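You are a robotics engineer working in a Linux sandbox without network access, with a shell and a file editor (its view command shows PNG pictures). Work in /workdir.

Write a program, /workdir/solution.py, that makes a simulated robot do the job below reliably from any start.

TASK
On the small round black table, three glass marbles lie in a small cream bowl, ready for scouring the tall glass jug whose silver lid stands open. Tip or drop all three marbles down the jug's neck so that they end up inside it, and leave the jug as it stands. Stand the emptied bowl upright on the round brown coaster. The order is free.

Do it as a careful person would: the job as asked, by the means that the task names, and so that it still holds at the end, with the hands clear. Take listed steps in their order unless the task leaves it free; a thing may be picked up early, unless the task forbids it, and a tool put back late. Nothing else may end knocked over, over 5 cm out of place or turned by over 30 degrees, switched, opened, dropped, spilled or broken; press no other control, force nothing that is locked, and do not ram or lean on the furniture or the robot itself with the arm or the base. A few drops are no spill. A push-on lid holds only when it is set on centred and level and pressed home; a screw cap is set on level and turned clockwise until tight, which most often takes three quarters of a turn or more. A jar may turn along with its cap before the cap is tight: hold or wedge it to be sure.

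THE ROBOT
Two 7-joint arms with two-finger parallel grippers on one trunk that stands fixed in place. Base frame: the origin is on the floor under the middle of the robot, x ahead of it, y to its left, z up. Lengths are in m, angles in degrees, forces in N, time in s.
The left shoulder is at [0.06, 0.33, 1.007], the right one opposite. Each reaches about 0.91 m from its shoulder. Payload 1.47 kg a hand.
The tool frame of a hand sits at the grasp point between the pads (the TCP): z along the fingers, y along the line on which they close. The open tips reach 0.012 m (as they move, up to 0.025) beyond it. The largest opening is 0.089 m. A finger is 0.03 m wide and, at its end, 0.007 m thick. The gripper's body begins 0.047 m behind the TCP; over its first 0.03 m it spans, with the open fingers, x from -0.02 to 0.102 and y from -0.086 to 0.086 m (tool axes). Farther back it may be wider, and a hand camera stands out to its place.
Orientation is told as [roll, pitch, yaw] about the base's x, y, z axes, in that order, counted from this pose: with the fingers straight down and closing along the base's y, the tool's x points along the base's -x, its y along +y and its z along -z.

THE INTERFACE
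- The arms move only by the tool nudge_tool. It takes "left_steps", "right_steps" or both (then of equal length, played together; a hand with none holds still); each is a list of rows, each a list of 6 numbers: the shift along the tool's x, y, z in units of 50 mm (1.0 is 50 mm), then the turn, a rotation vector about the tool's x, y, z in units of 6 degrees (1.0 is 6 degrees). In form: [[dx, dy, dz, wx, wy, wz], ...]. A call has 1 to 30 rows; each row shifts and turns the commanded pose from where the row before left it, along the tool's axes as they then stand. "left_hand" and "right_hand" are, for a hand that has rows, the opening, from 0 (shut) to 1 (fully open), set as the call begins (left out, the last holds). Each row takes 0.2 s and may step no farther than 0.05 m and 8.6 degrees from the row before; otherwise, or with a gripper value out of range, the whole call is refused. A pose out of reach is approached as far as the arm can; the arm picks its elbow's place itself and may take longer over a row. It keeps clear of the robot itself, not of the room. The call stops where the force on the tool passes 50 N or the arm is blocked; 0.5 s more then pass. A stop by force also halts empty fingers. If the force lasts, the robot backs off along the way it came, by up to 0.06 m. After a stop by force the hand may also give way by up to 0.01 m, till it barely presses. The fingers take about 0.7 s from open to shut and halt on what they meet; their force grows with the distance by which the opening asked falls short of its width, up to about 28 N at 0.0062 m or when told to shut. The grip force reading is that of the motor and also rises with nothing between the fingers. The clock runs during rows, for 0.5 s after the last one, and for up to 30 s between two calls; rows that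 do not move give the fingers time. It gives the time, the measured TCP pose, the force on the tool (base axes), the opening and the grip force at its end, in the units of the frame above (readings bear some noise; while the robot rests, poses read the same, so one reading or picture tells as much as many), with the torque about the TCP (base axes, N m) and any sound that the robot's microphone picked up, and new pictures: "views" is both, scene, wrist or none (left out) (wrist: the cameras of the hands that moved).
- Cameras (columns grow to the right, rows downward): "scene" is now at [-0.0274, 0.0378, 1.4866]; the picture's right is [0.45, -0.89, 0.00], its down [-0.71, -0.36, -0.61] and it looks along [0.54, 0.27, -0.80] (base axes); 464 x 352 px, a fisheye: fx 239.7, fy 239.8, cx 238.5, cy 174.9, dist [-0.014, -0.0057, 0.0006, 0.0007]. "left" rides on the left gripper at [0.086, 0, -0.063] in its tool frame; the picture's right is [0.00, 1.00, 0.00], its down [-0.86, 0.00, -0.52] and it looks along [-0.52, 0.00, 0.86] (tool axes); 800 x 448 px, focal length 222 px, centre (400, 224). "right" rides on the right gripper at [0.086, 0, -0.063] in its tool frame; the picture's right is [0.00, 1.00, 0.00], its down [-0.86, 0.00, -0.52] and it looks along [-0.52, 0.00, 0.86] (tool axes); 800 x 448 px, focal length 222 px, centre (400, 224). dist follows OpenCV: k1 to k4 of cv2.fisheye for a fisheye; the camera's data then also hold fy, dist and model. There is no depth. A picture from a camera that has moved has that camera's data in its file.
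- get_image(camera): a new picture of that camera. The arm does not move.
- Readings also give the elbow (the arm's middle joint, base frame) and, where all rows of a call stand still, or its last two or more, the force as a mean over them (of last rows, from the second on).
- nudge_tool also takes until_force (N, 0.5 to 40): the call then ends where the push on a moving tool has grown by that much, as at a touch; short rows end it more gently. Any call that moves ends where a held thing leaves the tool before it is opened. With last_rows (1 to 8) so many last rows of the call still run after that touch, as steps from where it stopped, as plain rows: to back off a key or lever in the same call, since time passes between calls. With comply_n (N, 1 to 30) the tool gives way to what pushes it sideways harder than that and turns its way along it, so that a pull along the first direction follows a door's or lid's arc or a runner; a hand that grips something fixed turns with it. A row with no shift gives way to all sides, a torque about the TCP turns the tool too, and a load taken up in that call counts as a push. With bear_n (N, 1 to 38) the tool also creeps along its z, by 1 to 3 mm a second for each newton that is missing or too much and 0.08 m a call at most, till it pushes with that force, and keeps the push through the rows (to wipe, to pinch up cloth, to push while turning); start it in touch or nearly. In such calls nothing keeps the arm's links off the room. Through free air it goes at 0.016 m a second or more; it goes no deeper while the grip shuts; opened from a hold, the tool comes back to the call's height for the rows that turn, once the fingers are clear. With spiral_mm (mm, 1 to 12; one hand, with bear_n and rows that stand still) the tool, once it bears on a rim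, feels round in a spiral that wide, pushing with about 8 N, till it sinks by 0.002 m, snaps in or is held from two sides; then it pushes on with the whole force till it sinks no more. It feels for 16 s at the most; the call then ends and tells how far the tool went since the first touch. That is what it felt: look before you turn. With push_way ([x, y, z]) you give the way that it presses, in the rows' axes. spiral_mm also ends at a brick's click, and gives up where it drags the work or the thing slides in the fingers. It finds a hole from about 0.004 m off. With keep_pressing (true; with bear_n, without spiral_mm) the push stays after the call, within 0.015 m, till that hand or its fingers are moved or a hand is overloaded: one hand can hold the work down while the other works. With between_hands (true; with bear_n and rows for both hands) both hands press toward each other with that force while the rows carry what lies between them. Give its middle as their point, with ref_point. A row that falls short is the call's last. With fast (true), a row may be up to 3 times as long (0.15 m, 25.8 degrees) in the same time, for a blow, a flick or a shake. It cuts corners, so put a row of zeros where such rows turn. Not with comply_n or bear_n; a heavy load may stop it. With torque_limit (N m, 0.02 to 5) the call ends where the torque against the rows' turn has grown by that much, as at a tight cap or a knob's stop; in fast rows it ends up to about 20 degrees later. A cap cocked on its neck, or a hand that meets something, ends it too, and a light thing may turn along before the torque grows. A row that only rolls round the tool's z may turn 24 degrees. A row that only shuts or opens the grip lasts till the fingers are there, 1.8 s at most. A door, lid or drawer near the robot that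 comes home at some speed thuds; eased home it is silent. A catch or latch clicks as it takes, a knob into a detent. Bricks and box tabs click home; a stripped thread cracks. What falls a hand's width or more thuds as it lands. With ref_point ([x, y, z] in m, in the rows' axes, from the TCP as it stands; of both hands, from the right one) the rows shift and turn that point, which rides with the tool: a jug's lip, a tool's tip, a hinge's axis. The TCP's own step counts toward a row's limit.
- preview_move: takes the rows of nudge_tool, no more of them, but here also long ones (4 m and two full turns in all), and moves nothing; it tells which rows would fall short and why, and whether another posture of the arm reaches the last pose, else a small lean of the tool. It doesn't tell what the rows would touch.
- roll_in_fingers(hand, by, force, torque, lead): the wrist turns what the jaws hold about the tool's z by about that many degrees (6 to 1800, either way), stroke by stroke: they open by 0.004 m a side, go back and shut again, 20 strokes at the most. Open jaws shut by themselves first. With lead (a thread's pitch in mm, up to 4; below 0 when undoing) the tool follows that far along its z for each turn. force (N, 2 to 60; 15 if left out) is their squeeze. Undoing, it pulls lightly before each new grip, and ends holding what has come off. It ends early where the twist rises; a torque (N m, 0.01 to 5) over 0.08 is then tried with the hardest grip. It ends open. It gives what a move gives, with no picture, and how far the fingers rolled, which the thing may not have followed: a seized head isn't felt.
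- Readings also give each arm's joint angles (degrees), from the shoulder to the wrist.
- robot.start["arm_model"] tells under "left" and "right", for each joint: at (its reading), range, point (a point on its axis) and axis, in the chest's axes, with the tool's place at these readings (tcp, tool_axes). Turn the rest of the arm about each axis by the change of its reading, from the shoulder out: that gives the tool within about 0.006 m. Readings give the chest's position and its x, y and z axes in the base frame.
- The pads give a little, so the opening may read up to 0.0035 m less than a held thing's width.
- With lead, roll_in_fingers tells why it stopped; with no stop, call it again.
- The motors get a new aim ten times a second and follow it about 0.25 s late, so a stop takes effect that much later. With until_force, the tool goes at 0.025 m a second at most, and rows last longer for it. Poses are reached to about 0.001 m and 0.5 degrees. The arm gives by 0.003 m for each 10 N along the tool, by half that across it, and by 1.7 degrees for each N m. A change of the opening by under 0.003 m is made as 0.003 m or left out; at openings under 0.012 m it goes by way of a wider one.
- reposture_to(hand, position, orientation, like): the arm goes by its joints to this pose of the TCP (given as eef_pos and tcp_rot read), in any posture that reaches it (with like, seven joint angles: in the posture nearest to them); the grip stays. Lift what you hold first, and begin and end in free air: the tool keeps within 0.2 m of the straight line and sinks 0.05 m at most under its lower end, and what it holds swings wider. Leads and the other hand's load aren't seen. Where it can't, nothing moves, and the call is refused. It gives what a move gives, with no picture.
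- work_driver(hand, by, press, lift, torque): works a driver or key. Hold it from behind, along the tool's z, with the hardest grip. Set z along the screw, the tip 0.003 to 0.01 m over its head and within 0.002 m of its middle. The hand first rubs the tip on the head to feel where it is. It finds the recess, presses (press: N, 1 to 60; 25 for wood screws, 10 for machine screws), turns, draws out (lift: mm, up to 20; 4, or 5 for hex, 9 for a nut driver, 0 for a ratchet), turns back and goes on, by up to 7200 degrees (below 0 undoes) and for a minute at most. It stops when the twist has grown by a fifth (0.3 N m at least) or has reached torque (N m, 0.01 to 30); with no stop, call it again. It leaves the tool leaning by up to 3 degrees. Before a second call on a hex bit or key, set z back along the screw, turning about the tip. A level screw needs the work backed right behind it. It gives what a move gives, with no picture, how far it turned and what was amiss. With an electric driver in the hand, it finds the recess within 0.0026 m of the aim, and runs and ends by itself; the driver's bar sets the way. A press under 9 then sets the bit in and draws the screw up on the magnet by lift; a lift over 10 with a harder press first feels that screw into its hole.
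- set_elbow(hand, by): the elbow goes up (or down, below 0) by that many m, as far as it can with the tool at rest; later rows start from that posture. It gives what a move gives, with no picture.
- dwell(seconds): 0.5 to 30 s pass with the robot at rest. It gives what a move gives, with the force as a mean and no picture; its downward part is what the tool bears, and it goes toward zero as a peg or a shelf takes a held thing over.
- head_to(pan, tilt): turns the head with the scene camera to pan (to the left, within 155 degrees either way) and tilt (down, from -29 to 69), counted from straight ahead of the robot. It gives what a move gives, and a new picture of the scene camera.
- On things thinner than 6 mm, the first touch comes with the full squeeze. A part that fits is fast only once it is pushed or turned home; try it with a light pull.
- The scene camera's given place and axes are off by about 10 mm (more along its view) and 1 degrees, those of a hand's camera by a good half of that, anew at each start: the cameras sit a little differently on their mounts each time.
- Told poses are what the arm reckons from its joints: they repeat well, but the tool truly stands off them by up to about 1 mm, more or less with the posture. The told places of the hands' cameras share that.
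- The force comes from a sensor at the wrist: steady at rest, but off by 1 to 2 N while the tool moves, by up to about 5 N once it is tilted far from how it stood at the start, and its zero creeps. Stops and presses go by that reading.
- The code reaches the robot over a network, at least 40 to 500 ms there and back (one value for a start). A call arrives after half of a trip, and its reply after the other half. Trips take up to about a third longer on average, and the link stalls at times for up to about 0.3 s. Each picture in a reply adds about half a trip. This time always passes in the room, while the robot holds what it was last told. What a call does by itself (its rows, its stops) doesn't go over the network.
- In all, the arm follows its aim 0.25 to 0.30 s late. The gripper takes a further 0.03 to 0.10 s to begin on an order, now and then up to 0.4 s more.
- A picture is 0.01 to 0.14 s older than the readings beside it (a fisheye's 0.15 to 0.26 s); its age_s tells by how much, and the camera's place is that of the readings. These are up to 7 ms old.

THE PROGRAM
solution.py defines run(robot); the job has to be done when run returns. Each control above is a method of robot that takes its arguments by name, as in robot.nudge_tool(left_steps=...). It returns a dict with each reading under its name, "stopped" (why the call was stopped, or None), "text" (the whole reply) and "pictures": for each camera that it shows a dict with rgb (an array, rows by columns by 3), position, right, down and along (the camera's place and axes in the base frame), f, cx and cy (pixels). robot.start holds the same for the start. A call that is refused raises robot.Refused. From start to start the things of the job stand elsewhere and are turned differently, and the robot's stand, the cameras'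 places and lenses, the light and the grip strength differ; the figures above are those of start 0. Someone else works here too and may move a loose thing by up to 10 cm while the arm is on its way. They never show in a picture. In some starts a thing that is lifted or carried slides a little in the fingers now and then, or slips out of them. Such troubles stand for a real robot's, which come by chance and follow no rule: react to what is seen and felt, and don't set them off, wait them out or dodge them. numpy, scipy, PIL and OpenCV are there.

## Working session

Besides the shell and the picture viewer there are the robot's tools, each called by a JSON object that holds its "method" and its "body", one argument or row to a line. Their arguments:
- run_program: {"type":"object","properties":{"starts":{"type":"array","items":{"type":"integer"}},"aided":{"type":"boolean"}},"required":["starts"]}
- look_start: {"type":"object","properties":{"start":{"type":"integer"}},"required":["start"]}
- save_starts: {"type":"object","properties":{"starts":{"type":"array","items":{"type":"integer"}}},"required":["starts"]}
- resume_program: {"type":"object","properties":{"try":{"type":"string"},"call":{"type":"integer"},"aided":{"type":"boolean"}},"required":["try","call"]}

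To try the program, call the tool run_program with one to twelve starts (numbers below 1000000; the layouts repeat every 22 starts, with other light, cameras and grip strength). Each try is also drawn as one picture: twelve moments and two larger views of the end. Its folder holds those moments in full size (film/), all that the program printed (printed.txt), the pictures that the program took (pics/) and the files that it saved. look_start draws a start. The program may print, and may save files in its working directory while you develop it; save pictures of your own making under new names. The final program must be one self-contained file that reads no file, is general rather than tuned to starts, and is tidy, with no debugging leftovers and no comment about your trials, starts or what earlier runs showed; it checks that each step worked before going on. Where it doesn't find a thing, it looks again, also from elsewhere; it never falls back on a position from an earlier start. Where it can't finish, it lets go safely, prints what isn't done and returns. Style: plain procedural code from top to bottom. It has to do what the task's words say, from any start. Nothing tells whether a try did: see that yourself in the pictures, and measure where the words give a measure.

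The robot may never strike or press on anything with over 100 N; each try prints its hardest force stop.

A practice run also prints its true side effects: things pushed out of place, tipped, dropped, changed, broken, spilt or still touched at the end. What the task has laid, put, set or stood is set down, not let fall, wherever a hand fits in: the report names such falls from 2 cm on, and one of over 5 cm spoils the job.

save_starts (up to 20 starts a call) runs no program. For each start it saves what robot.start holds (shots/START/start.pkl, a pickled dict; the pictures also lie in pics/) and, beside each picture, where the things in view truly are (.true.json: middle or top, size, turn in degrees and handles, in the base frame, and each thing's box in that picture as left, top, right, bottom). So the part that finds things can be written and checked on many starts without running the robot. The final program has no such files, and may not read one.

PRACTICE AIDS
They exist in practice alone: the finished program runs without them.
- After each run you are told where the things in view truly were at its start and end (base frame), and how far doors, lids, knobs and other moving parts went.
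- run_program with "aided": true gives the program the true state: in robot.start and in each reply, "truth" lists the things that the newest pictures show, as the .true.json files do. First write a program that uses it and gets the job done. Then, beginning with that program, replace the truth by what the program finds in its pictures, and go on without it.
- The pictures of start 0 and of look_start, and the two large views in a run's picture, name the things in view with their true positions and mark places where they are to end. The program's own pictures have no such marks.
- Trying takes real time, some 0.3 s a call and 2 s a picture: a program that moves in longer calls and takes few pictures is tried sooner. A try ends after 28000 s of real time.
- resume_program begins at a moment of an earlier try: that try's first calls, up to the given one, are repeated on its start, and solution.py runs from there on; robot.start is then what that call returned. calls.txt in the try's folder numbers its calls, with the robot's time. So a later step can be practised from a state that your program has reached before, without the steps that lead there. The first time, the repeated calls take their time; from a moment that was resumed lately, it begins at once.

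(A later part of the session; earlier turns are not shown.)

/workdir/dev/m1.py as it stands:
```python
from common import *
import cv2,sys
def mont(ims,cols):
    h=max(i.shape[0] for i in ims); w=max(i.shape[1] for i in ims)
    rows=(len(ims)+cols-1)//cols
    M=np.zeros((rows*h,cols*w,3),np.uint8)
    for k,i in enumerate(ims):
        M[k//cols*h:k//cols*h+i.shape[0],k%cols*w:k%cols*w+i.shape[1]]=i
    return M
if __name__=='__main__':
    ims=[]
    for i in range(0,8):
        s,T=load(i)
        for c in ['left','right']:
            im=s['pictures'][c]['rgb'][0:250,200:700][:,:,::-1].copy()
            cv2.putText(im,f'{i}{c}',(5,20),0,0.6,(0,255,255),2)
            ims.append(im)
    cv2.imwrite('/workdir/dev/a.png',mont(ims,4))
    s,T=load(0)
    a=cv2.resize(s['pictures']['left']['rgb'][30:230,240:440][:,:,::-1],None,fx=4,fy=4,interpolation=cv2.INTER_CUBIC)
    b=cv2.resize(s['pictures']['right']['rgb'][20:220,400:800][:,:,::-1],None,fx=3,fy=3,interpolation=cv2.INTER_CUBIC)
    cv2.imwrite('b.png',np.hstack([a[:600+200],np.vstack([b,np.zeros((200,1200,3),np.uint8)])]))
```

```bash
cd /workdir/dev; ls -la; cat p_head.py p_dev.py p_move.py
```

```text
total 3304
drwxr-xr-x 2 agent agent    4096 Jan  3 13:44 .
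drwxr-xr-x 7 agent agent    4096 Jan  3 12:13 ..
-rw-r--r-- 1 agent agent  113615 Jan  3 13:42 a.png
-rw-r--r-- 1 agent agent 3082986 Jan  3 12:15 b.png
-rw-r--r-- 1 agent agent    2104 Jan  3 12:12 base.py
-rw-r--r-- 1 agent agent     315 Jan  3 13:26 c1.py
-rw-r--r-- 1 agent agent     456 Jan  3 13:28 c2.py
-rw-r--r-- 1 agent agent     860 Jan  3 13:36 c3.py
-rw-r--r-- 1 agent agent     550 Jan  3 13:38 c4.py
-rw-r--r-- 1 agent agent     484 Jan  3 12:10 common.py
-rw-r--r-- 1 agent agent    1589 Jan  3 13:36 data.py
-rw-r--r-- 1 agent agent     782 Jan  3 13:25 e1.py
-rw-r--r-- 1 agent agent     502 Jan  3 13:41 e10.py
-rw-r--r-- 1 agent agent    1918 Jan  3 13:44 e11.py
-rw-r--r-- 1 agent agent    1823 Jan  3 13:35 e2.py
-rw-r--r-- 1 agent agent    1720 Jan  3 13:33 e3.py
-rw-r--r-- 1 agent agent    2057 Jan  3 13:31 e4.py
-rw-r--r-- 1 agent agent     906 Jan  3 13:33 e5.py
-rw-r--r-- 1 agent agent    1340 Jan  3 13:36 e6.py
-rw-r--r-- 1 agent agent    2125 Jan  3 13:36 e7.py
-rw-r--r-- 1 agent agent    1316 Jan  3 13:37 e8.py
-rw-r--r-- 1 agent agent    3802 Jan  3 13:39 e9.py
-rw-r--r-- 1 agent agent    2791 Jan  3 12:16 geo.py
-rw-r--r-- 1 agent agent    1152 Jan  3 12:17 kin.py
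-rw-r--r-- 1 agent agent     995 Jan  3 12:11 m1.py
-rw-r--r-- 1 agent agent    3822 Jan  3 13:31 mounts.pkl
-rw-r--r-- 1 agent agent    1182 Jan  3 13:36 mounts2.pkl
-rw-r--r-- 1 agent agent    4491 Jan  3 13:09 p_aided.py
-rw-r--r-- 1 agent agent    1023 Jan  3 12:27 p_dev.py
-rw-r--r-- 1 agent agent    3109 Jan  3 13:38 p_head.py
-rw-r--r-- 1 agent agent   13779 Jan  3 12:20 p_move.py
-rw-r--r-- 1 agent agent    8990 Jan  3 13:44 p_see.py
-rw-r--r-- 1 agent agent    1420 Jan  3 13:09 p_survey.py
-rw-r--r-- 1 agent agent    3982 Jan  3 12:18 study.py
-rw-r--r-- 1 agent agent     935 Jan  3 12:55 summ.py
-rw-r--r-- 1 agent agent    1054 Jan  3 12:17 t1.py
-rw-r--r-- 1 agent agent     969 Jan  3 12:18 t2.py
-rw-r--r-- 1 agent agent    1149 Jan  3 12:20 t3.py
-rw-r--r-- 1 agent agent     358 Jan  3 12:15 v.py
-rw-r--r-- 1 agent agent     176 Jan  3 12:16 x0.npy
"""Tip three marbles from a bowl into a jug, then stand the bowl on a coaster.

Poses are 4x4 matrices in the base frame. The bowl's frame has its origin in the
middle of the rim, z along its axis and x toward the spot that the fingers hold.
"""
import cv2
import numpy as np
from scipy.ndimage import map_coordinates
from scipy.optimize import least_squares
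from scipy.spatial.transform import Rotation

X, Y, Z = np.eye(3)
DEG = np.pi / 180
HANDS = ("left", "right")

# Sizes of the things, in m.
BOWL_RADIUS, BOWL_FOOT, BOWL_HEIGHT, BOWL_FLARE = 0.050, 0.030, 0.042, 25 * DEG
COASTER_RADIUS, COASTER_HEIGHT = 0.044, 0.006
JUG_RADIUS, JUG_HEIGHT, MOUTH_RADIUS, COLLAR_RADIUS, LID_HEIGHT = 0.066, 0.301, 0.0289, 0.0333, 0.075
MARBLE_RADIUS = 0.010
TABLE_RADIUS = 0.200
# Rings of the open lid (distance from the jug's axis, height over the mouth, radius, weight): two edges, a plain face.
LID_RINGS = ((0.040, 0.036, 0.0316, 1), (0.053, 0.032, 0.029, 0.5), (0.040, 0.036, 0.025, -0.4), (0.040, 0.036, 0.016, -0.4))
TOPS = {"bowl": 0.0395, "coaster": 0.005, "mouth": 0.3015}

# The hand camera in the tool frame, and the height over the table at which a hand clears the jug.
CAMERA_PLACE, CAMERA_SIGHT = np.array([0.086, 0, -0.063]), np.array([-0.52, 0, 0.86])
SAFE_HEIGHT = 0.49
FINGER_OUTLINE = ((0.008, 0.026), (0.013, -0.012), (0.024, -0.024), (0.05, -0.05))

# How the bowl is held and tipped.
GRIP_PITCH, GRIP_DEPTH, RIM_OPENING, SLIDE_OPENING = 30 * DEG, 0.030, 0.33, 0.16
LIP_SETBACK, LIP_GAP, FULL_TILT = 0.012, 0.005, 85 * DEG


# ---------------------------------------------------------------- poses

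def shift(vector):
    vector = np.asarray(vector, float)
    pose = np.zeros(vector.shape[:-1] + (4, 4)) + np.eye(4)
    pose[..., :3, 3] = vector
    return pose


def turn(axis, angle=1.0):
    vector = np.asarray(axis) * np.asarray(angle, float)[..., None]
    pose = np.zeros(vector.shape[:-1] + (4, 4)) + np.eye(4)
    pose[..., :3, :3] = Rotation.from_rotvec(vector.reshape(-1, 3)).as_matrix().reshape(vector.shape + (3,))
    return pose


def rotation_vector(pose):
    return Rotation.from_matrix(pose[..., :3, :3].reshape(-1, 3, 3)).as_rotvec().reshape(pose.shape[:-2] + (3,))


def inverse(pose):
    return np.linalg.inv(pose)


def apply(pose, points):
    return points @ np.swapaxes(pose[..., :3, :3], -1, -2) + pose[..., None, :3, 3]


def heading(angle):
    return np.stack([np.cos(angle), np.sin(angle), np.zeros(np.shape(angle))], -1)


def azimuth(vector):
    return np.arctan2(vector[..., 1], vector[..., 0])


def wrap(angle):
    return (angle + np.pi) % (2 * np.pi) - np.pi


def norm(vector):
    return np.linalg.norm(vector, axis=-1)


def between(start, end, count):
    """Poses on the straight way from start (left out) to end, along a new first axis."""
    part = np.arange(1, count + 1).reshape((-1,) + (1,) * (max(start.ndim, end.ndim) - 2)) / count
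    poses = start @ turn(rotation_vector(inverse(start) @ end), part)
    poses[..., :3, 3] = start[..., :3, 3] + (end - start)[..., :3, 3] * part[..., None]
    return poses


FINGERS_DOWN = turn(Y, np.pi)


import pickle
SH = []
def trace(job, hand, aim):
    r = job["reading"]; d = inverse(aim) @ tool_pose(job, hand)
    print("   t%.1f %s at %s err %s %.1fdeg F %s w %.4f q %s %s" % (r["clock"], hand[0], np.round(tool_pose(job, hand)[:3, 3], 3), np.round((tool_pose(job, hand) - aim)[:3, 3] * 1000, 1), norm(rotation_vector(d)) / DEG, r[hand + "_contact_force"], r[hand + "_gripper_width"], np.round(joints(job, hand) / DEG).astype(int).tolist(), r["stopped"] or ""))
    for l in r["text"].split("\n"):
        if "sound" in l.lower() or "heard" in l.lower() or "left the" in l: print("   TEXT", l)
def keep(job, hand, tag, r):
    SH.append(dict(tag=tag, hand=hand, pic=r["pictures"][hand], tool=tool_pose(job, hand), truth=r.get("truth"), width=job["reading"][hand + "_gripper_width"], clock=job["reading"]["clock"]))
def dump():
    pickle.dump(SH, open("shots.pkl", "wb"))
import builtins
LOG = open("log.txt", "w")
def print(*a, loud=False):
    builtins.print(*a, file=LOG, flush=True)
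    if loud: builtins.print(*a)
# ---------------------------------------------------------------- moving

def tool_pose(job, hand):
    pose = shift(job["reading"][hand + "_eef_pos"])
    pose[:3, :3] = Rotation.from_euler("xyz", job["reading"][hand + "_tcp_rot"], degrees=True).as_matrix()
    return pose @ FINGERS_DOWN


def joints(job, hand):
    return np.array(job["reading"][hand + "_joint angles"]) * DEG


def is_near(pose, other, distance, angle):
    step = inverse(pose) @ other
    return norm(step[:3, 3]) < distance and norm(rotation_vector(step)) < angle


def aimed_pose(job, hand):
    """The pose from which the next rows count."""
    aim, pose = job["aim"].get(hand), tool_pose(job, hand)
    return aim if aim is not None and is_near(pose, aim, 0.004, 2 * DEG) else pose


def follow(job, hand, poses, opening=None, pace=0.035, swing=7 * DEG, **options):
    """Move the tool through the poses; tell whether it came to the last one."""
    way = [aimed_pose(job, hand)]
    for pose in poses:
        step = inverse(way[-1]) @ pose
        count = np.ceil(max(norm(step[:3, 3]) / pace, norm(rotation_vector(step)) / swing, 1e-6))
        way.extend(between(way[-1], pose, int(count)))
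    way = np.array(way)
    steps = inverse(way[:-1]) @ way[1:]
    rows = np.hstack([steps[:, :3, 3] / 0.05, rotation_vector(steps) / (6 * DEG)])
    if opening is not None:
        options[hand + "_hand"] = opening
    for first in range(0, len(rows), 30):
        job["reading"] = job["robot"].nudge_tool(**{hand + "_steps": rows[first:first + 30].tolist()}, **options)
        aim = way[min(first + 30, len(rows))]
        job["aim"][hand] = None if job["reading"]["stopped"] else aim
        trace(job, hand, aim) #DEV
        if job["reading"]["stopped"] or not is_near(tool_pose(job, hand), aim, 0.008, 4 * DEG):
            return False
    return True


def set_fingers(job, hand, opening):
    follow(job, hand, [aimed_pose(job, hand)] * 4, opening)


def reposture(job, hand, pose, like):
    """Go by the joints to the pose; tell whether the tool came there."""
    angles = Rotation.from_matrix((pose @ FINGERS_DOWN)[:3, :3]).as_euler("xyz", degrees=True)
    try:
        job["reading"] = job["robot"].reposture_to(hand=hand, position=pose[:3, 3].tolist(),
                                                   orientation=angles.tolist(), like=(like / DEG).tolist())
    except job["robot"].Refused as refusal:
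        print("refused", refusal) #DEV
        return False
    job["aim"][hand] = None
    trace(job, hand, pose) #DEV
    return is_near(tool_pose(job, hand), pose, 0.008, 4 * DEG)


# ---------------------------------------------------------------- arm model

# Balls (x, y, z, radius) that wrap the hand, with its fingers nearly shut, in the tool frame.
HAND_BALLS = np.array([
    [0, 0, 0.005, 0.025], [0, 0.025, -0.04, 0.03], [0, -0.025, -0.04, 0.03], [0, 0.02, -0.09, 0.042],
    [0, -0.02, -0.09, 0.042], [0, 0, -0.13, 0.05], [0, 0, -0.18, 0.047], [0, 0, -0.24, 0.055],
    [0.08, 0.02, -0.07, 0.03], [0.08, -0.02, -0.07, 0.03], [0.05, 0, -0.08, 0.03]])


def arm_model(start, hand):
    model, chest = start["arm_model"][hand], np.array(start["chest position"])
    tool = shift(chest + model["tcp"])
    tool[:3, :3] = Rotation.from_matrix(np.transpose(model["tool_axes"])).as_matrix()
    axes = np.array(model["axis"])
    return {"at": np.array(model["at"]) * DEG, "limits": np.transpose(model["range"]) * DEG,
            "points": chest + model["point"], "axes": axes / norm(axes)[:, None], "tool": tool}


def forward(arm, angles):
    """Tool poses, joint points and joint axes for rows of joint angles."""
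    turns = turn(arm["axes"], angles - arm["at"])
    turns[..., :3, 3] = arm["points"] - (turns[..., :3, :3] @ arm["points"][..., None])[..., 0]
    pose, points, axes = np.eye(4), [], []
    for joint in range(7):
        pose = pose @ turns[:, joint]
        points.append(pose[:, :3, :3] @ arm["points"][joint] + pose[:, :3, 3])
        axes.append(pose[:, :3, :3] @ arm["axes"][joint])
    return pose @ arm["tool"], np.stack(points, 1), np.stack(axes, 1)


def step_toward(arm, angles, goal):
    """One least-motion step of the joints, which is how the arm follows its rows."""
    tool, points, axes = forward(arm, angles)
    jacobian = np.concatenate([np.cross(axes, tool[:, None, :3, 3] - points), axes], 2)
    miss = np.hstack([(goal - tool)[:, :3, 3], rotation_vector(goal[:, :3, :3] @ np.swapaxes(tool[:, :3, :3], 1, 2))])
    weights = np.linalg.solve(np.swapaxes(jacobian, 1, 2) @ jacobian + 2e-4 * np.eye(6), miss[..., None])
    return angles + np.clip((jacobian @ weights)[..., 0], -0.5, 0.5)


def natural_posture(arm, goal):
    """Joint angles with the elbow up for each of the tool poses."""
    angles = np.zeros((len(goal), 7)) + [0, 0.2, 0, 1.6, 0, 1.4, 0]
    angles[:, 0] = azimuth(goal[:, :3, 3] - 0.25 * goal[:, :3, 2] - arm["points"][0]) * arm["axes"][0, 2]
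    tool, _, axes = forward(arm, angles)
    rest = inverse(tool) @ goal
    twist = np.arctan2(rest[:, 1, 0] - rest[:, 0, 1], rest[:, 0, 0] + rest[:, 1, 1])
    angles[:, 6] = twist * np.sum(axes[:, 6] * tool[:, :3, 2], 1)
    for pose in list(between(forward(arm, angles)[0], goal, 12)) + [goal] * 4:
        angles = step_toward(arm, angles, pose)
    return wrap(angles)


def arm_balls(tool, points):
    """Centres and radii of balls that wrap the hand and the forearm."""
    part = np.linspace(0, 1, 6)[:, None]
    forearm = points[:, None, 3] * (1 - part) + points[:, None, 5] * part
    return np.concatenate([apply(tool, HAND_BALLS[:, :3]), forearm], 1), np.r_[HAND_BALLS[:, 3], [0.068] * 6]


def gap(centres, radii, balls):
    square = np.sum(centres ** 2, -1)[..., None] - 2 * centres @ balls[:, :3].T + np.sum(balls[:, :3] ** 2, 1)
    return np.min(np.sqrt(np.maximum(square, 0)) - radii[:, None] - balls[:, 3], (1, 2))


def jug_balls(job):
    """Balls that wrap the jug's body, its handle and (the last ten) its lid."""
    radii = [0.068, 0.066, 0.06, 0.053, 0.046, 0.041, 0.037, 0.036, 0.037, 0.036]
    balls = [[0, 0, -0.28 + 0.028 * level, radius] for level, radius in enumerate(radii)]
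    balls += [[0.06 + 0.0056 * level, 0, -0.19 + 0.03 * level, 0.014] for level in range(6)] + [[0.07, 0, -0.015, 0.016]]
    balls += [[0.05 + 0.004 * np.sin(angle), 0.023 * np.cos(angle), 0.036 + 0.023 * np.sin(angle), 0.014]
              for angle in np.arange(8) * np.pi / 4] + [[0.055, 0, 0.034, 0.016], [0.08, 0, 0.03, 0.014]]
    balls = np.array(balls)
    return np.column_stack([apply(shift(job["mouth"]) @ turn(Z, job["lid"]), balls[:, :3]), balls[:, 3]])


def robot_balls(job):
    """Balls that wrap the arms' stands and the front edge of the plate that bears them."""
    shoulders = [job["arms"][hand]["points"][0] for hand in HANDS]
    balls = [[*(shoulder - drop * Z), 0.09] for shoulder in shoulders for drop in (0, 0.1, 0.2)]
    return np.array(balls + [[0.1, y, shoulders[0][2] - 0.3, 0.06] for y in np.linspace(-0.48, 0.48, 13)])


def penalty(value, least, good):
    """0 from the good value on, 1 at the least value and forbidding beyond it."""
    short = np.maximum((good - value) / (good - least), 0)
    return short ** 2 + 100 * (short > 1)


def try_ways(job, hand, angles, ways, hold=None):
    """Play ways of the tool (steps, ways, 4, 4) on the model: the worst strain and the last angles of each."""
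    arm, jug, robot = job["arms"][hand], jug_balls(job), robot_balls(job)
    angles, strain = angles.copy(), np.zeros(len(angles))
    for goals in ways:
        live = strain < 100
        if not live.any():
            break
        before, goal = angles[live], goals[live]
        after = step_toward(arm, step_toward(arm, before, goal), goal)
        tool, points, _ = forward(arm, after)
        centres, radii = arm_balls(tool, points)
        lowest = np.min(centres[:, 1:, 2] - radii[1:], 1) - job["table"]
        cost = (penalty(-norm((tool - goal)[:, :3, 3]), -0.004, -0.001)
                + penalty(-np.max(abs(after - before), 1), -35 * DEG, -18 * DEG)
                + penalty(np.min(np.minimum(after - arm["limits"][0], arm["limits"][1] - after), 1), 6 * DEG, 30 * DEG)
                + penalty(after[:, 3], 31 * DEG, 55 * DEG) + penalty(-after[:, 3], -165 * DEG, -145 * DEG)
                + penalty(-abs(after[:, 5] - 60 * DEG), -100 * DEG, -70 * DEG)
                + penalty(points[:, 3, 2] - arm["points"][0, 2], -0.06, 0.05)
                + penalty(points[:, 5, 2] - job["table"], 0.15, 0.2) + penalty(lowest, 0.01, 0.015)
                + penalty(gap(centres, radii, jug), 0.008, 0.04) + penalty(gap(centres, radii, robot), 0.02, 0.06))
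        if hold is not None:
            rim = apply(goal @ inverse(hold if hold.ndim == 2 else hold[live]), BOWL_RADIUS * heading(np.arange(24) * 15 * DEG))
            cost += penalty(gap(rim, np.zeros(24), jug[-17:]), 0.006, 0.025)
        angles[live], strain[live] = after, np.maximum(strain[live], cost)
    return strain, angles


# ---------------------------------------------------------------- planning

DOWN_THE_WALL = np.array([-np.sin(BOWL_FLARE), 0, -np.cos(BOWL_FLARE)])
BACK_OFF = shift(-0.06 * DOWN_THE_WALL)


def rim_hold(side):
    """The tool's pose in the bowl's frame: pads flat on the wall, the camera raised."""
    pose = np.eye(4)
    pose[:3, :3] = np.column_stack([side * Y, np.cross(DOWN_THE_WALL, side * Y), DOWN_THE_WALL])
    tip = shift([0.012 * np.sin(GRIP_PITCH), 0, GRIP_DEPTH - 0.015 * np.sin(GRIP_PITCH)])
    return shift((BOWL_RADIUS - 0.004) * X) @ pose @ tip @ turn(Y, GRIP_PITCH) @ shift(-0.025 * Z)


def upright(centre, angle):
    return shift(centre) @ turn(Z, angle)


def travel_height(job):
    """Height of the rim at which the bowl clears the open lid."""
    return job["mouth"][2] + LID_HEIGHT + BOWL_HEIGHT + 0.02


def raised(job, pose):
    pose = pose.copy()
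    pose[..., 2, 3] = travel_height(job)
    return pose


def carry_way(start, centre, swing, count=24):
    """Upright bowl poses from start to the centre, turning by swing on the way."""
    part = np.arange(1, count + 1)[:, None] / count
    return upright(start[:, :3, 3] + (centre - start[:, :3, 3]) * part[..., None], azimuth(start[:, :3, 0]) + swing * part)


def tipped(job, toward, lip, tilt):
    """The bowl tipped toward an azimuth, over the rim's point at the angle lip, just above the mouth."""
    height = LIP_GAP + BOWL_HEIGHT / np.cos(BOWL_FLARE) * np.maximum(np.cos(tilt + BOWL_FLARE), 0)
    return (shift(job["mouth"] + np.multiply.outer(height, Z)) @ turn(Z, toward) @ shift(-LIP_SETBACK * X)
            @ turn(Y, tilt) @ shift(-BOWL_RADIUS * X) @ turn(Z, -lip))


def branch(plans, **choices):
    """Each of the plans with each combination of the choices."""
    grid = np.meshgrid(np.arange(len(plans["cost"])), *choices.values(), indexing="ij")
    return {**select(plans, grid[0].ravel()), **{name: values.ravel() for name, values in zip(choices, grid[1:])}}


def select(plans, index):
    return {name: values[index] for name, values in plans.items()}


def best(plans, count):
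    order = np.argsort(plans["cost"])[:count]
    return select(plans, order[plans["cost"][order] < 100])


def swing_to(plans, angle):
    """The bowl's turn to the azimuth, by the short or the long way round."""
    swing = wrap(angle - azimuth(plans["bowl"][:, :3, 0]))
    return swing - 2 * np.pi * np.sign(swing) * plans["long_way"]


def plan_grasps(job, hand):
    plans = branch({"cost": np.zeros(1)}, side=[1, -1], grasp=np.arange(36) * 10 * DEG)
    plans["hold"] = np.array([rim_hold(side) for side in plans["side"]])
    standing = upright(job["bowl"], plans["grasp"])
    plans["bowl"] = raised(job, standing)
    plans["posture"] = natural_posture(job["arms"][hand], plans["bowl"] @ BACK_OFF @ plans["hold"])
    way = np.concatenate([between(plans["bowl"] @ BACK_OFF, standing @ BACK_OFF, 10),
                          between(standing @ BACK_OFF, standing, 2), between(standing, plans["bowl"], 10)])
    plans["cost"], plans["angles"] = try_ways(job, hand, plans["posture"], way @ plans["hold"])
    return best(plans, 40)


def plan_pours(job, hand, plans):
    plans = branch(plans, toward=job["lid"] + np.linspace(-60, 60, 7) * DEG, lip=np.array([-25, 0, 25]) * DEG, long_way=[0, 1])
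    plans["lip"] = plans["lip"] + azimuth(plans["hold"][:, :3, 2])
    plans["pour_swing"] = swing_to(plans, plans["toward"] - plans["lip"])
    plans = select(plans, abs(plans["pour_swing"]) < 250 * DEG)
    pour = tipped(job, plans["toward"], plans["lip"], np.linspace(0, FULL_TILT + 5 * DEG, 13)[:, None])
    above = raised(job, pour[0])
    way = np.concatenate([carry_way(plans["bowl"], above[:, :3, 3], plans["pour_swing"]),
                          between(above, pour[0], 2), pour[1:], pour[-2::-1], between(pour[0], above, 2)])
    strain, plans["angles"] = try_ways(job, hand, plans["angles"], way @ plans["hold"], plans["hold"])
    plans["cost"] += strain + 0.05 * abs(plans["pour_swing"]) + 0.1 * (plans["toward"] - job["lid"]) ** 2
    plans["bowl"] = above
    return best(plans, 25)


def plan_settings(job, hand, plans, centre):
    plans = branch(plans, setting=np.arange(24) * 15 * DEG, long_way=[0, 1])
    plans["set_swing"] = swing_to(plans, plans["setting"])
    plans = select(plans, abs(plans["set_swing"]) < 250 * DEG)
    standing = upright(centre, plans["setting"])
    above = raised(job, standing)
    way = np.concatenate([carry_way(plans["bowl"], above[:, :3, 3], plans["set_swing"]), between(above, standing, 10),
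                          between(standing, standing @ BACK_OFF, 2)])
    strain, plans["angles"] = try_ways(job, hand, plans["angles"], way @ plans["hold"], plans["hold"])
    plans["cost"] += strain + 0.05 * abs(plans["set_swing"])
    return best(plans, 10)
```

```bash
cd /workdir/dev; cat p_see.py p_survey.py
```

```text
# ---------------------------------------------------------------- seeing

def make_view(picture, hand, tool):
    told = shift(picture["position"])
    told[:3, :3] = np.column_stack([picture["right"], picture["down"], picture["along"]])
    image = cv2.GaussianBlur(picture["rgb"].astype(np.float32), (0, 0), 0.6)
    image /= cv2.GaussianBlur(image.mean(-1), (0, 0), 20)[..., None] + 40
    return {"hand": hand, "tool": tool, "told": told, "focal": picture["f"], "image": image,
            "centre": np.array([picture["cx"], picture["cy"]]) - 0.5}


def take_view(job, hand, tag=""):
    reply = job["robot"].get_image(camera=hand)
    keep(job, hand, tag, reply) #DEV
    return make_view(reply["pictures"][hand], hand, tool_pose(job, hand))


def camera_pose(job, view):
    """The told pose of the camera, corrected by what is known of how it sits on its mount."""
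    mount = job["mounts"][view["hand"]]
    return view["told"] @ shift(mount[:3]) @ turn(mount[3:])


def project(job, view, points):
    """Pixels of the points, and the pixels that a metre spans at each."""
    local = apply(inverse(camera_pose(job, view)), points)
    scale = view["focal"] / np.maximum(local[..., 2:], 1e-3)
    return local[..., :2] * scale + view["centre"], scale


def sample(view, pixels):
    """Colours at rows of pixels; not a number where the picture doesn't show them."""
    grid = np.clip(pixels, -10, 10000).astype(np.float32)
    return cv2.remap(view["image"], grid, None, cv2.INTER_LINEAR, borderValue=(np.nan,) * 3)


def hide(job, view, points):
    """Blank the part of the picture that the hull of the points covers."""
    hull = cv2.convexHull(np.clip(project(job, view, points)[0], -9999, 9999).astype(np.int32))
    cv2.fillConvexPoly(view["image"], hull, (np.nan,) * 3)


def hide_fingers(job, view, width):
    for side in (1, -1):
        for part in zip(FINGER_OUTLINE, FINGER_OUTLINE[1:]):
            corners = [[x, side * (width / 2 + y), z - 1.6 * width ** 2]
                       for thickness, z in part for x in (-0.016, 0.016) for y in (-0.001, thickness)]
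            hide(job, view, apply(view["tool"], np.array(corners)))


def circle(radius, count=48):
    return radius * heading(np.arange(count) * 2 * np.pi / count)


def outline_score(job, view, outlines, gauge, width):
    """How plainly the view shows each outline: the gauge, on average, of the step in colour across it."""
    pixels, scale = project(job, view, outlines)
    along = np.gradient(pixels, axis=1)
    outward = along[..., ::-1] * [-1, 1] * np.maximum(width * scale, 1) / (norm(along)[..., None] + 1e-9)
    values = gauge(sample(view, pixels - outward) - sample(view, pixels + outward))
    return np.nansum(values, 1) / np.maximum(np.isfinite(values).sum(1), 0.7 * values.shape[1])


def paler(step):
    return np.tanh(2 * step.mean(-1))


def darker(step):
    return paler(-step)


def browner(step):
    return np.tanh(4 * (step[..., 0] - step[..., 1]))


def any_edge(step):
    return np.tanh(1.2 * norm(step))


def peak(score, centre, reach, step, width):
    """Where the score is highest near the centre, and how high: the best of a grid, sharpened by ever closer draws."""
    axes = [np.arange(-int(far / fine), int(far / fine) + 1) * fine for far, fine in zip(reach, step)]
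    grid = centre + np.stack(np.meshgrid(*axes), -1).reshape(-1, len(axes))
    values = np.concatenate([score(part, width) for part in np.array_split(grid, len(grid) // 2000 + 1)])
    random, tops = np.random.default_rng(0), []
    while len(tops) < 3 and len(grid):
        top, spread = grid[np.argmax(values)], np.diag(step) ** 2
        others = np.max(abs(grid - top) / step, 1) > 2.5
        grid, values = grid[others], values[others]
        for stage in range(12):
            draws = random.multivariate_normal(top, spread, 3 ** len(top) + 100)
            good = draws[np.argsort(-score(draws, width * 0.8 ** stage))[:len(draws) // 8]]
            top, spread = good.mean(0), (good - top).T @ (good - top) / len(good)
        tops.append(top)
    values = score(np.array(tops), width / 3)
    return tops[np.argmax(values)], values.max()


def thing_score(job, view, name, centres, width):
    """How plainly the view shows a thing that stands with the middle of its top at each of the centres."""
    centres = centres[:, None]
    if name == "table":
        return outline_score(job, view, centres + circle(TABLE_RADIUS), darker, width)
    if name == "bowl":
        return outline_score(job, view, centres + circle(BOWL_RADIUS), paler, width)
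    if name == "coaster":
        return outline_score(job, view, centres + circle(COASTER_RADIUS), browner, width)
    foot = centres + circle(JUG_RADIUS) + (0.015 - JUG_HEIGHT) * Z
    if name == "foot":
        return outline_score(job, view, foot, paler, max(width, 0.005))
    return (outline_score(job, view, centres + circle(MOUTH_RADIUS), any_edge, width)
            + outline_score(job, view, centres + circle(COLLAR_RADIUS), any_edge, width)
            + outline_score(job, view, foot, paler, max(width, 0.006))) / 3


def locate(job, views, name, centre, reach, rise=0.0):
    """The place and the score of the thing, within reach of the centre and within rise of its height."""
    def score(centres, width):
        return np.mean([thing_score(job, view, name, centres, width) for view in views], 0)

    return peak(score, centre, [reach, reach, rise], [0.004, 0.004, np.clip(rise, 1e-5, 0.005)], 0.003)


def calibrate(job, hand, sightings):
    """Fit the camera's seat, the table's height and the things' places to sightings (view, name, place)."""
    told = np.array([view["told"] for view, _, _ in sightings])
    seen = np.array([apply(inverse(camera_pose(job, view)), place[None])[0] for view, _, place in sightings])
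    index = [list(TOPS).index(name) for _, name, _ in sightings]
    near = np.array([name == "bowl" for _, name, _ in sightings]) & (seen[:, 2] < 0.25)

    def places(guess):
        return np.column_stack([guess[7:].reshape(-1, 2), guess[6] + list(TOPS.values())])

    def misses(guess):
        local = apply(inverse(told @ shift(guess[:3]) @ turn(guess[3:6])), places(guess)[index, None])[:, 0]
        across = (local[:, :2] * seen[:, 2:] / local[:, 2:] - seen[:, :2]) / 0.001
        return np.column_stack([across, near * (local[:, 2] - seen[:, 2]) / 0.0012])

    def residuals(guess, softness):
        miss = misses(guess)
        miss /= (1 + norm(miss)[:, None] ** 2) ** softness
        return np.r_[miss.ravel(), guess[:3] / 0.008, guess[3:6] / 0.01, (guess[6] - job["table"]) / 0.05]

    guess = np.concatenate([job["mounts"][hand], [job["table"]]] + [job[name][:2] for name in TOPS])
    for softness in (0.25, 0.42):
        guess = least_squares(residuals, guess, x_scale=0.01, args=(softness,)).x
    job["mounts"][hand], job["table"] = guess[:6], guess[6]
    job.update(zip(TOPS, places(guess)))
    return misses(guess)


def locate_lid(job, views):
    """The azimuth at which the open lid stands from the jug's axis, and by how far it beats the other azimuths."""
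    angles = np.arange(240) * 1.5 * DEG
    jugs, scores = shift(job["mouth"]) @ turn(Z, angles), 0
    for out, up, radius, weight in LID_RINGS:
        rings = apply(jugs @ shift([out, 0, up]) @ turn(Y, 100 * DEG), circle(radius))
        scores = scores + weight * sum(outline_score(job, view, rings, any_edge, 0.001) for view in views)
    angle = angles[np.argmax(scores)]
    return angle, (scores.max() - scores[abs(wrap(angles - angle)) > 20 * DEG].max()) / (scores.std() + 1e-9)


def slid(hold, slides):
    """The hold after slides of the bowl in the fingers: shifts along the tool's axes, turns about its y and x."""
    return hold @ inverse(shift(slides[..., :3]) @ turn(Y, slides[..., 3]) @ turn(X, slides[..., 4]))


def locate_slide(job, view, hold, last):
    """How the bowl has slid from the hold, and the score. Its wall stays flat between the pads."""
    def score(slides, width):
        bowls = view["tool"] @ inverse(slid(hold, slides))
        edge = outline_score(job, view, apply(bowls, circle(BOWL_RADIUS, 72)[8:-7]), any_edge, width)
        wall = outline_score(job, view, apply(bowls, circle(0.84 * BOWL_RADIUS, 72)[16:-15]), any_edge, width)
        return edge - 0.4 * wall - norm(slides * [0, 100, 0, 0, 6]) ** 2 - norm((slides - last) * [3, 0, 3, 0.17, 0])

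    return peak(score, last, [0.02, 0, 0.02, 22 * DEG, 0], [0.002, 0.001, 0.002, 3 * DEG, 1 * DEG], 0.002)


def marble_score(job, view, bowl):
    """How plainly the view shows a marble in the bowl."""
    across = np.arange(-0.022, 0.023, 0.001)
    spots = np.array([[x, y, -0.025] for x in across for y in across if np.hypot(x, y) < 0.022])
    centres = apply(bowl, spots)
    sight = centres.mean(0) - camera_pose(job, view)[:3, 3]
    outline = circle(MARBLE_RADIUS, 32) @ np.linalg.svd(sight[None])[2][::-1]
    return outline_score(job, view, centres[:, None] + outline, any_edge, 0.001).max()
def viewpoints(job, hand, target, count):
    """Reachable, widely different poses from which the hand's camera sees the target from above."""
    plans = branch({"cost": np.zeros(1)}, yaw=np.arange(18) * 20 * DEG, pitch=np.array([0, 20, 40]) * DEG,
                   roll=np.array([-28, 0, 28]) * DEG)
    poses = turn(Z, plans["yaw"]) @ turn(X, plans["roll"]) @ turn(Y, plans["pitch"]) @ FINGERS_DOWN
    sight = poses[:, :3, :3] @ CAMERA_SIGHT
    poses[:, :3, 3] = target + 0.25 * sight / sight[:, 2:] - poses[:, :3, :3] @ CAMERA_PLACE
    poses[:, 2, 3] = job["table"] + SAFE_HEIGHT
    postures = natural_posture(job["arms"][hand], poses)
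    strain = try_ways(job, hand, postures, poses[None])[0]
    usable = np.flatnonzero(strain <= min(max(0.5, np.sort(strain)[12]), 99))
    chosen = [np.argmin(strain)]
    while len(chosen) < min(count, len(usable)):
        apart = poses[usable, None, :3] - poses[chosen, :3]
        chosen.append(usable[np.argmax(np.min(norm(apart[..., 0]) + 3 * norm(apart[..., 2]), 1))])
    return sorted(zip(poses[chosen], postures[chosen]), key=lambda choice: choice[1][6])


def park(job, hand):
    """Put the hand out of the way, high at its own side."""
    shoulder = job["arms"][hand]["points"][0]
    pose = shift(shoulder + [0.27, 0.22 * np.sign(shoulder[1]), 0.14]) @ FINGERS_DOWN
    return reposture(job, hand, pose, natural_posture(job["arms"][hand], pose[None])[0])
```

```bash
cd /workdir/dev; cat p_aided.py; cat data.py; cat v.py; ls /workdir /workdir/runs
```

```text
def read_truth(job, r, show=True):
    ms = []
    for t in r["truth"]:
        c = np.array(t["centre"])
        if t["name"] == "claret jug":
            job["lid"] = t["yaw"] * DEG; job["mouth"] = c - 0.0135 * heading(job["lid"]) + 0.15 * Z
        if t["name"] == "small cream bowl":
            job["bowl"] = c + 0.021 * Z; bt = (t["centre"], t["tilt"])
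        if t["name"] == "leather coaster": job["coaster"] = c + 0.003 * Z
        if t["name"] == "marble": ms.append(t["centre"])
    if show: print("  truth bowl", job["bowl"].round(3), [t["tilt"] for t in r["truth"] if t["name"] == "small cream bowl"], "mouth", job["mouth"].round(3), "coaster", job["coaster"].round(3), "marbles", ms)

def snap(job, hand, tag):
    r = job["robot"].get_image(camera=hand)
    keep(job, hand, tag, r); print(tag); read_truth(job, r)

def run(robot):
    job = {"robot": robot, "reading": robot.start, "aim": {}, "table": 0.555, "arms": {h: arm_model(robot.start, h) for h in HANDS}}
    read_truth(job, robot.start)
    options = []
    for hand in HANDS:
        p = plan_grasps(job, hand)
        if len(p["cost"]): p = plan_pours(job, hand, p)
        if len(p["cost"]): p = plan_settings(job, hand, p, job["coaster"] + BOWL_HEIGHT * Z)
        if len(p["cost"]): options.append((p["cost"][0], hand, select(p, 0)))
    cost, hand, plan = min(options, key=lambda o: o[0])
    print(hand, {k: float(np.round(v / DEG)) for k, v in plan.items() if np.ndim(v) == 0})
    park(job, HANDS[hand == "left"])
    for pose, like in viewpoints(job, hand, (job["bowl"] + job["mouth"] + job["coaster"]) / 3, 5):
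        if reposture(job, hand, pose, like): snap(job, hand, "survey")
    hold = plan["hold"]
    standing = upright(job["bowl"], plan["grasp"])
    reposture(job, hand, raised(job, standing) @ BACK_OFF @ hold, plan["posture"])
    snap(job, hand, "high")
    for k in range(3):
        standing = upright(job["bowl"], plan["grasp"])
        follow(job, hand, [standing @ BACK_OFF @ hold], RIM_OPENING)
        snap(job, hand, "pre")
        if norm(job["bowl"] - standing[:3, 3]) < 0.003: break
    follow(job, hand, [standing @ shift(-0.010 * DOWN_THE_WALL) @ hold], until_force=5)
    set_fingers(job, hand, SLIDE_OPENING)
    follow(job, hand, [standing @ hold], pace=0.002, until_force=3)
    print("depth short by %.1f" % (norm((tool_pose(job, hand) - standing @ hold)[:3, 3]) * 1000), job["reading"][hand + "_contact_force"], loud=True)
    snap(job, hand, "at")
    set_fingers(job, hand, 0)
    follow(job, hand, [shift(0.03 * Z) @ standing @ hold])
    snap(job, hand, "lifted")
    top = raised(job, standing)
    follow(job, hand, [top @ hold])
    if job["reading"][hand + "_gripper_width"] < 0.002:
        print("LOST", loud=True); snap(job, hand, "lost"); dump(); return
    first = tipped(job, plan["toward"], plan["lip"], 0.0)
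    over = raised(job, shift(job["mouth"] - apply(first @ hold, CAMERA_PLACE[None])[0]) @ first)
    follow(job, hand, carry_way(top[None], over[:3, 3], plan["pour_swing"], 12)[:, 0] @ hold)
    snap(job, hand, "overjug")
    follow(job, hand, [raised(job, first) @ hold])
    if job["reading"][hand + "_gripper_width"] < 0.002:
        print("LOST", loud=True); snap(job, hand, "lost"); dump(); return
    follow(job, hand, tipped(job, plan["toward"], plan["lip"], np.linspace(0, 45, 10) * DEG) @ hold)
    snap(job, hand, "tilt45")
    follow(job, hand, tipped(job, plan["toward"], plan["lip"], np.linspace(46, 85, 30) * DEG) @ hold)

    snap(job, hand, "tilt85")
    back = tipped(job, plan["toward"], plan["lip"], np.linspace(80, 0, 13) * DEG)
    follow(job, hand, np.concatenate([back, raised(job, first)[None]]) @ hold)
    standing = upright(job["coaster"] + BOWL_HEIGHT * Z, plan["setting"])
    follow(job, hand, np.concatenate([carry_way(raised(job, first)[None], raised(job, standing)[:3, 3], plan["set_swing"], 12)[:, 0], [shift(0.25 * Z) @ standing]]) @ hold)
    snap(job, hand, "highcoaster")
    follow(job, hand, [shift(0.07 * Z) @ standing @ hold])
    snap(job, hand, "overcoaster")
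    standing = upright(job["coaster"] + BOWL_HEIGHT * Z, plan["setting"])
    follow(job, hand, [shift(0.025 * Z) @ standing @ hold])
    follow(job, hand, [shift(-0.008 * Z) @ standing @ hold], pace=0.002, until_force=3)
    set_fingers(job, hand, RIM_OPENING)
    follow(job, hand, [standing @ BACK_OFF @ hold])
    snap(job, hand, "off")
    follow(job, hand, [raised(job, standing) @ BACK_OFF @ hold])
    snap(job, hand, "end")
    dump()
import pickle,glob,numpy as np,cv2,time,sys
from common import load
from m1 import mont
exec(open('p_head.py').read())
exec(''.join(l for l in open('p_move.py') if '#DEV' not in l or 'lidscore' in l))
exec(''.join(l for l in open('p_see.py') if '#DEV' not in l or 'lidscore' in l))
def truth_of(ts):
    T={}
    for t in ts:
        c=np.array(t['centre'])
        if t['name']=='claret jug':
            T['lid']=t['yaw']*DEG; T['mouth']=c-0.0135*heading(T['lid']); T['mouth'][2]=0.8565
        if t['name']=='small cream bowl': T['bowl']=c+0.0185*Z; T['bowlc']=c; T['tilt']=t['tilt']
        if t['name']=='leather coaster': T['coaster']=c+0.002*Z
        if t['name']=='marble': T.setdefault('marbles',[]).append(c)
    return T
def runs(pat): return sorted(glob.glob(f'/workdir/runs/{pat}_start*'),key=lambda s:(s.split('/')[-1][:3],int(s.split('start')[1])))
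def shots(d): return pickle.load(open(d+'/shots.pkl','rb'))
def new_job(): return {'mounts':{h:np.zeros(6) for h in HANDS},'table':0.555}
def crop(job,view,c,half,size=300,marks=()):
    u,sc=project(job,view,np.array([c],float)); u=u[0]; k=size/2/(half*sc[0,0])
    M=np.array([[k,0,size/2-k*u[0]],[0,k,size/2-k*u[1]]])
    im=cv2.warpAffine(np.nan_to_num(view['image']*130,nan=128).clip(0,255).astype(np.uint8)[:,:,::-1].copy(),M,(size,size),flags=cv2.INTER_CUBIC)
    for P,col in marks:
        for p in (project(job,view,P)[0]-u)*k+size/2:
            if np.all(abs(p)<5000): cv2.circle(im,tuple(np.round(p).astype(int)),1,col,-1)
    return im
def label(im,t): cv2.putText(im,t,(3,14),0,0.45,(0,255,255),1); return im
import pickle,sys,cv2,numpy as np
from m1 import mont
SH=pickle.load(open(sys.argv[1]+'/shots.pkl','rb'))
idx=[int(x) for x in sys.argv[3:]] or range(len(SH))
ims=[]
for i in idx:
    s=SH[i]
    im=s['pic']['rgb'][:,:,::-1].copy(); cv2.putText(im,f"{i} {s['tag']}",(5,20),0,0.6,(0,255,255),2); ims.append(im)
cv2.imwrite('a.png',mont(ims,int(sys.argv[2])))
/workdir:
dev
pics
runs
shots
solution.py
start0

/workdir/runs:
003_start0
004_start0
005_start1
005_start10
005_start11
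005_start12
005_start2
005_start3
005_start4
005_start5
005_start6
005_start7
005_start8
005_start9
006_start13
006_start14
006_start15
006_start16
006_start17
006_start18
006_start19
006_start20
006_start21
006_start22
006_start23
006_start24
007_start25
007_start27
007_start29
007_start31
007_start33
007_start34
007_start36
007_start40
007_start43
007_start46
```

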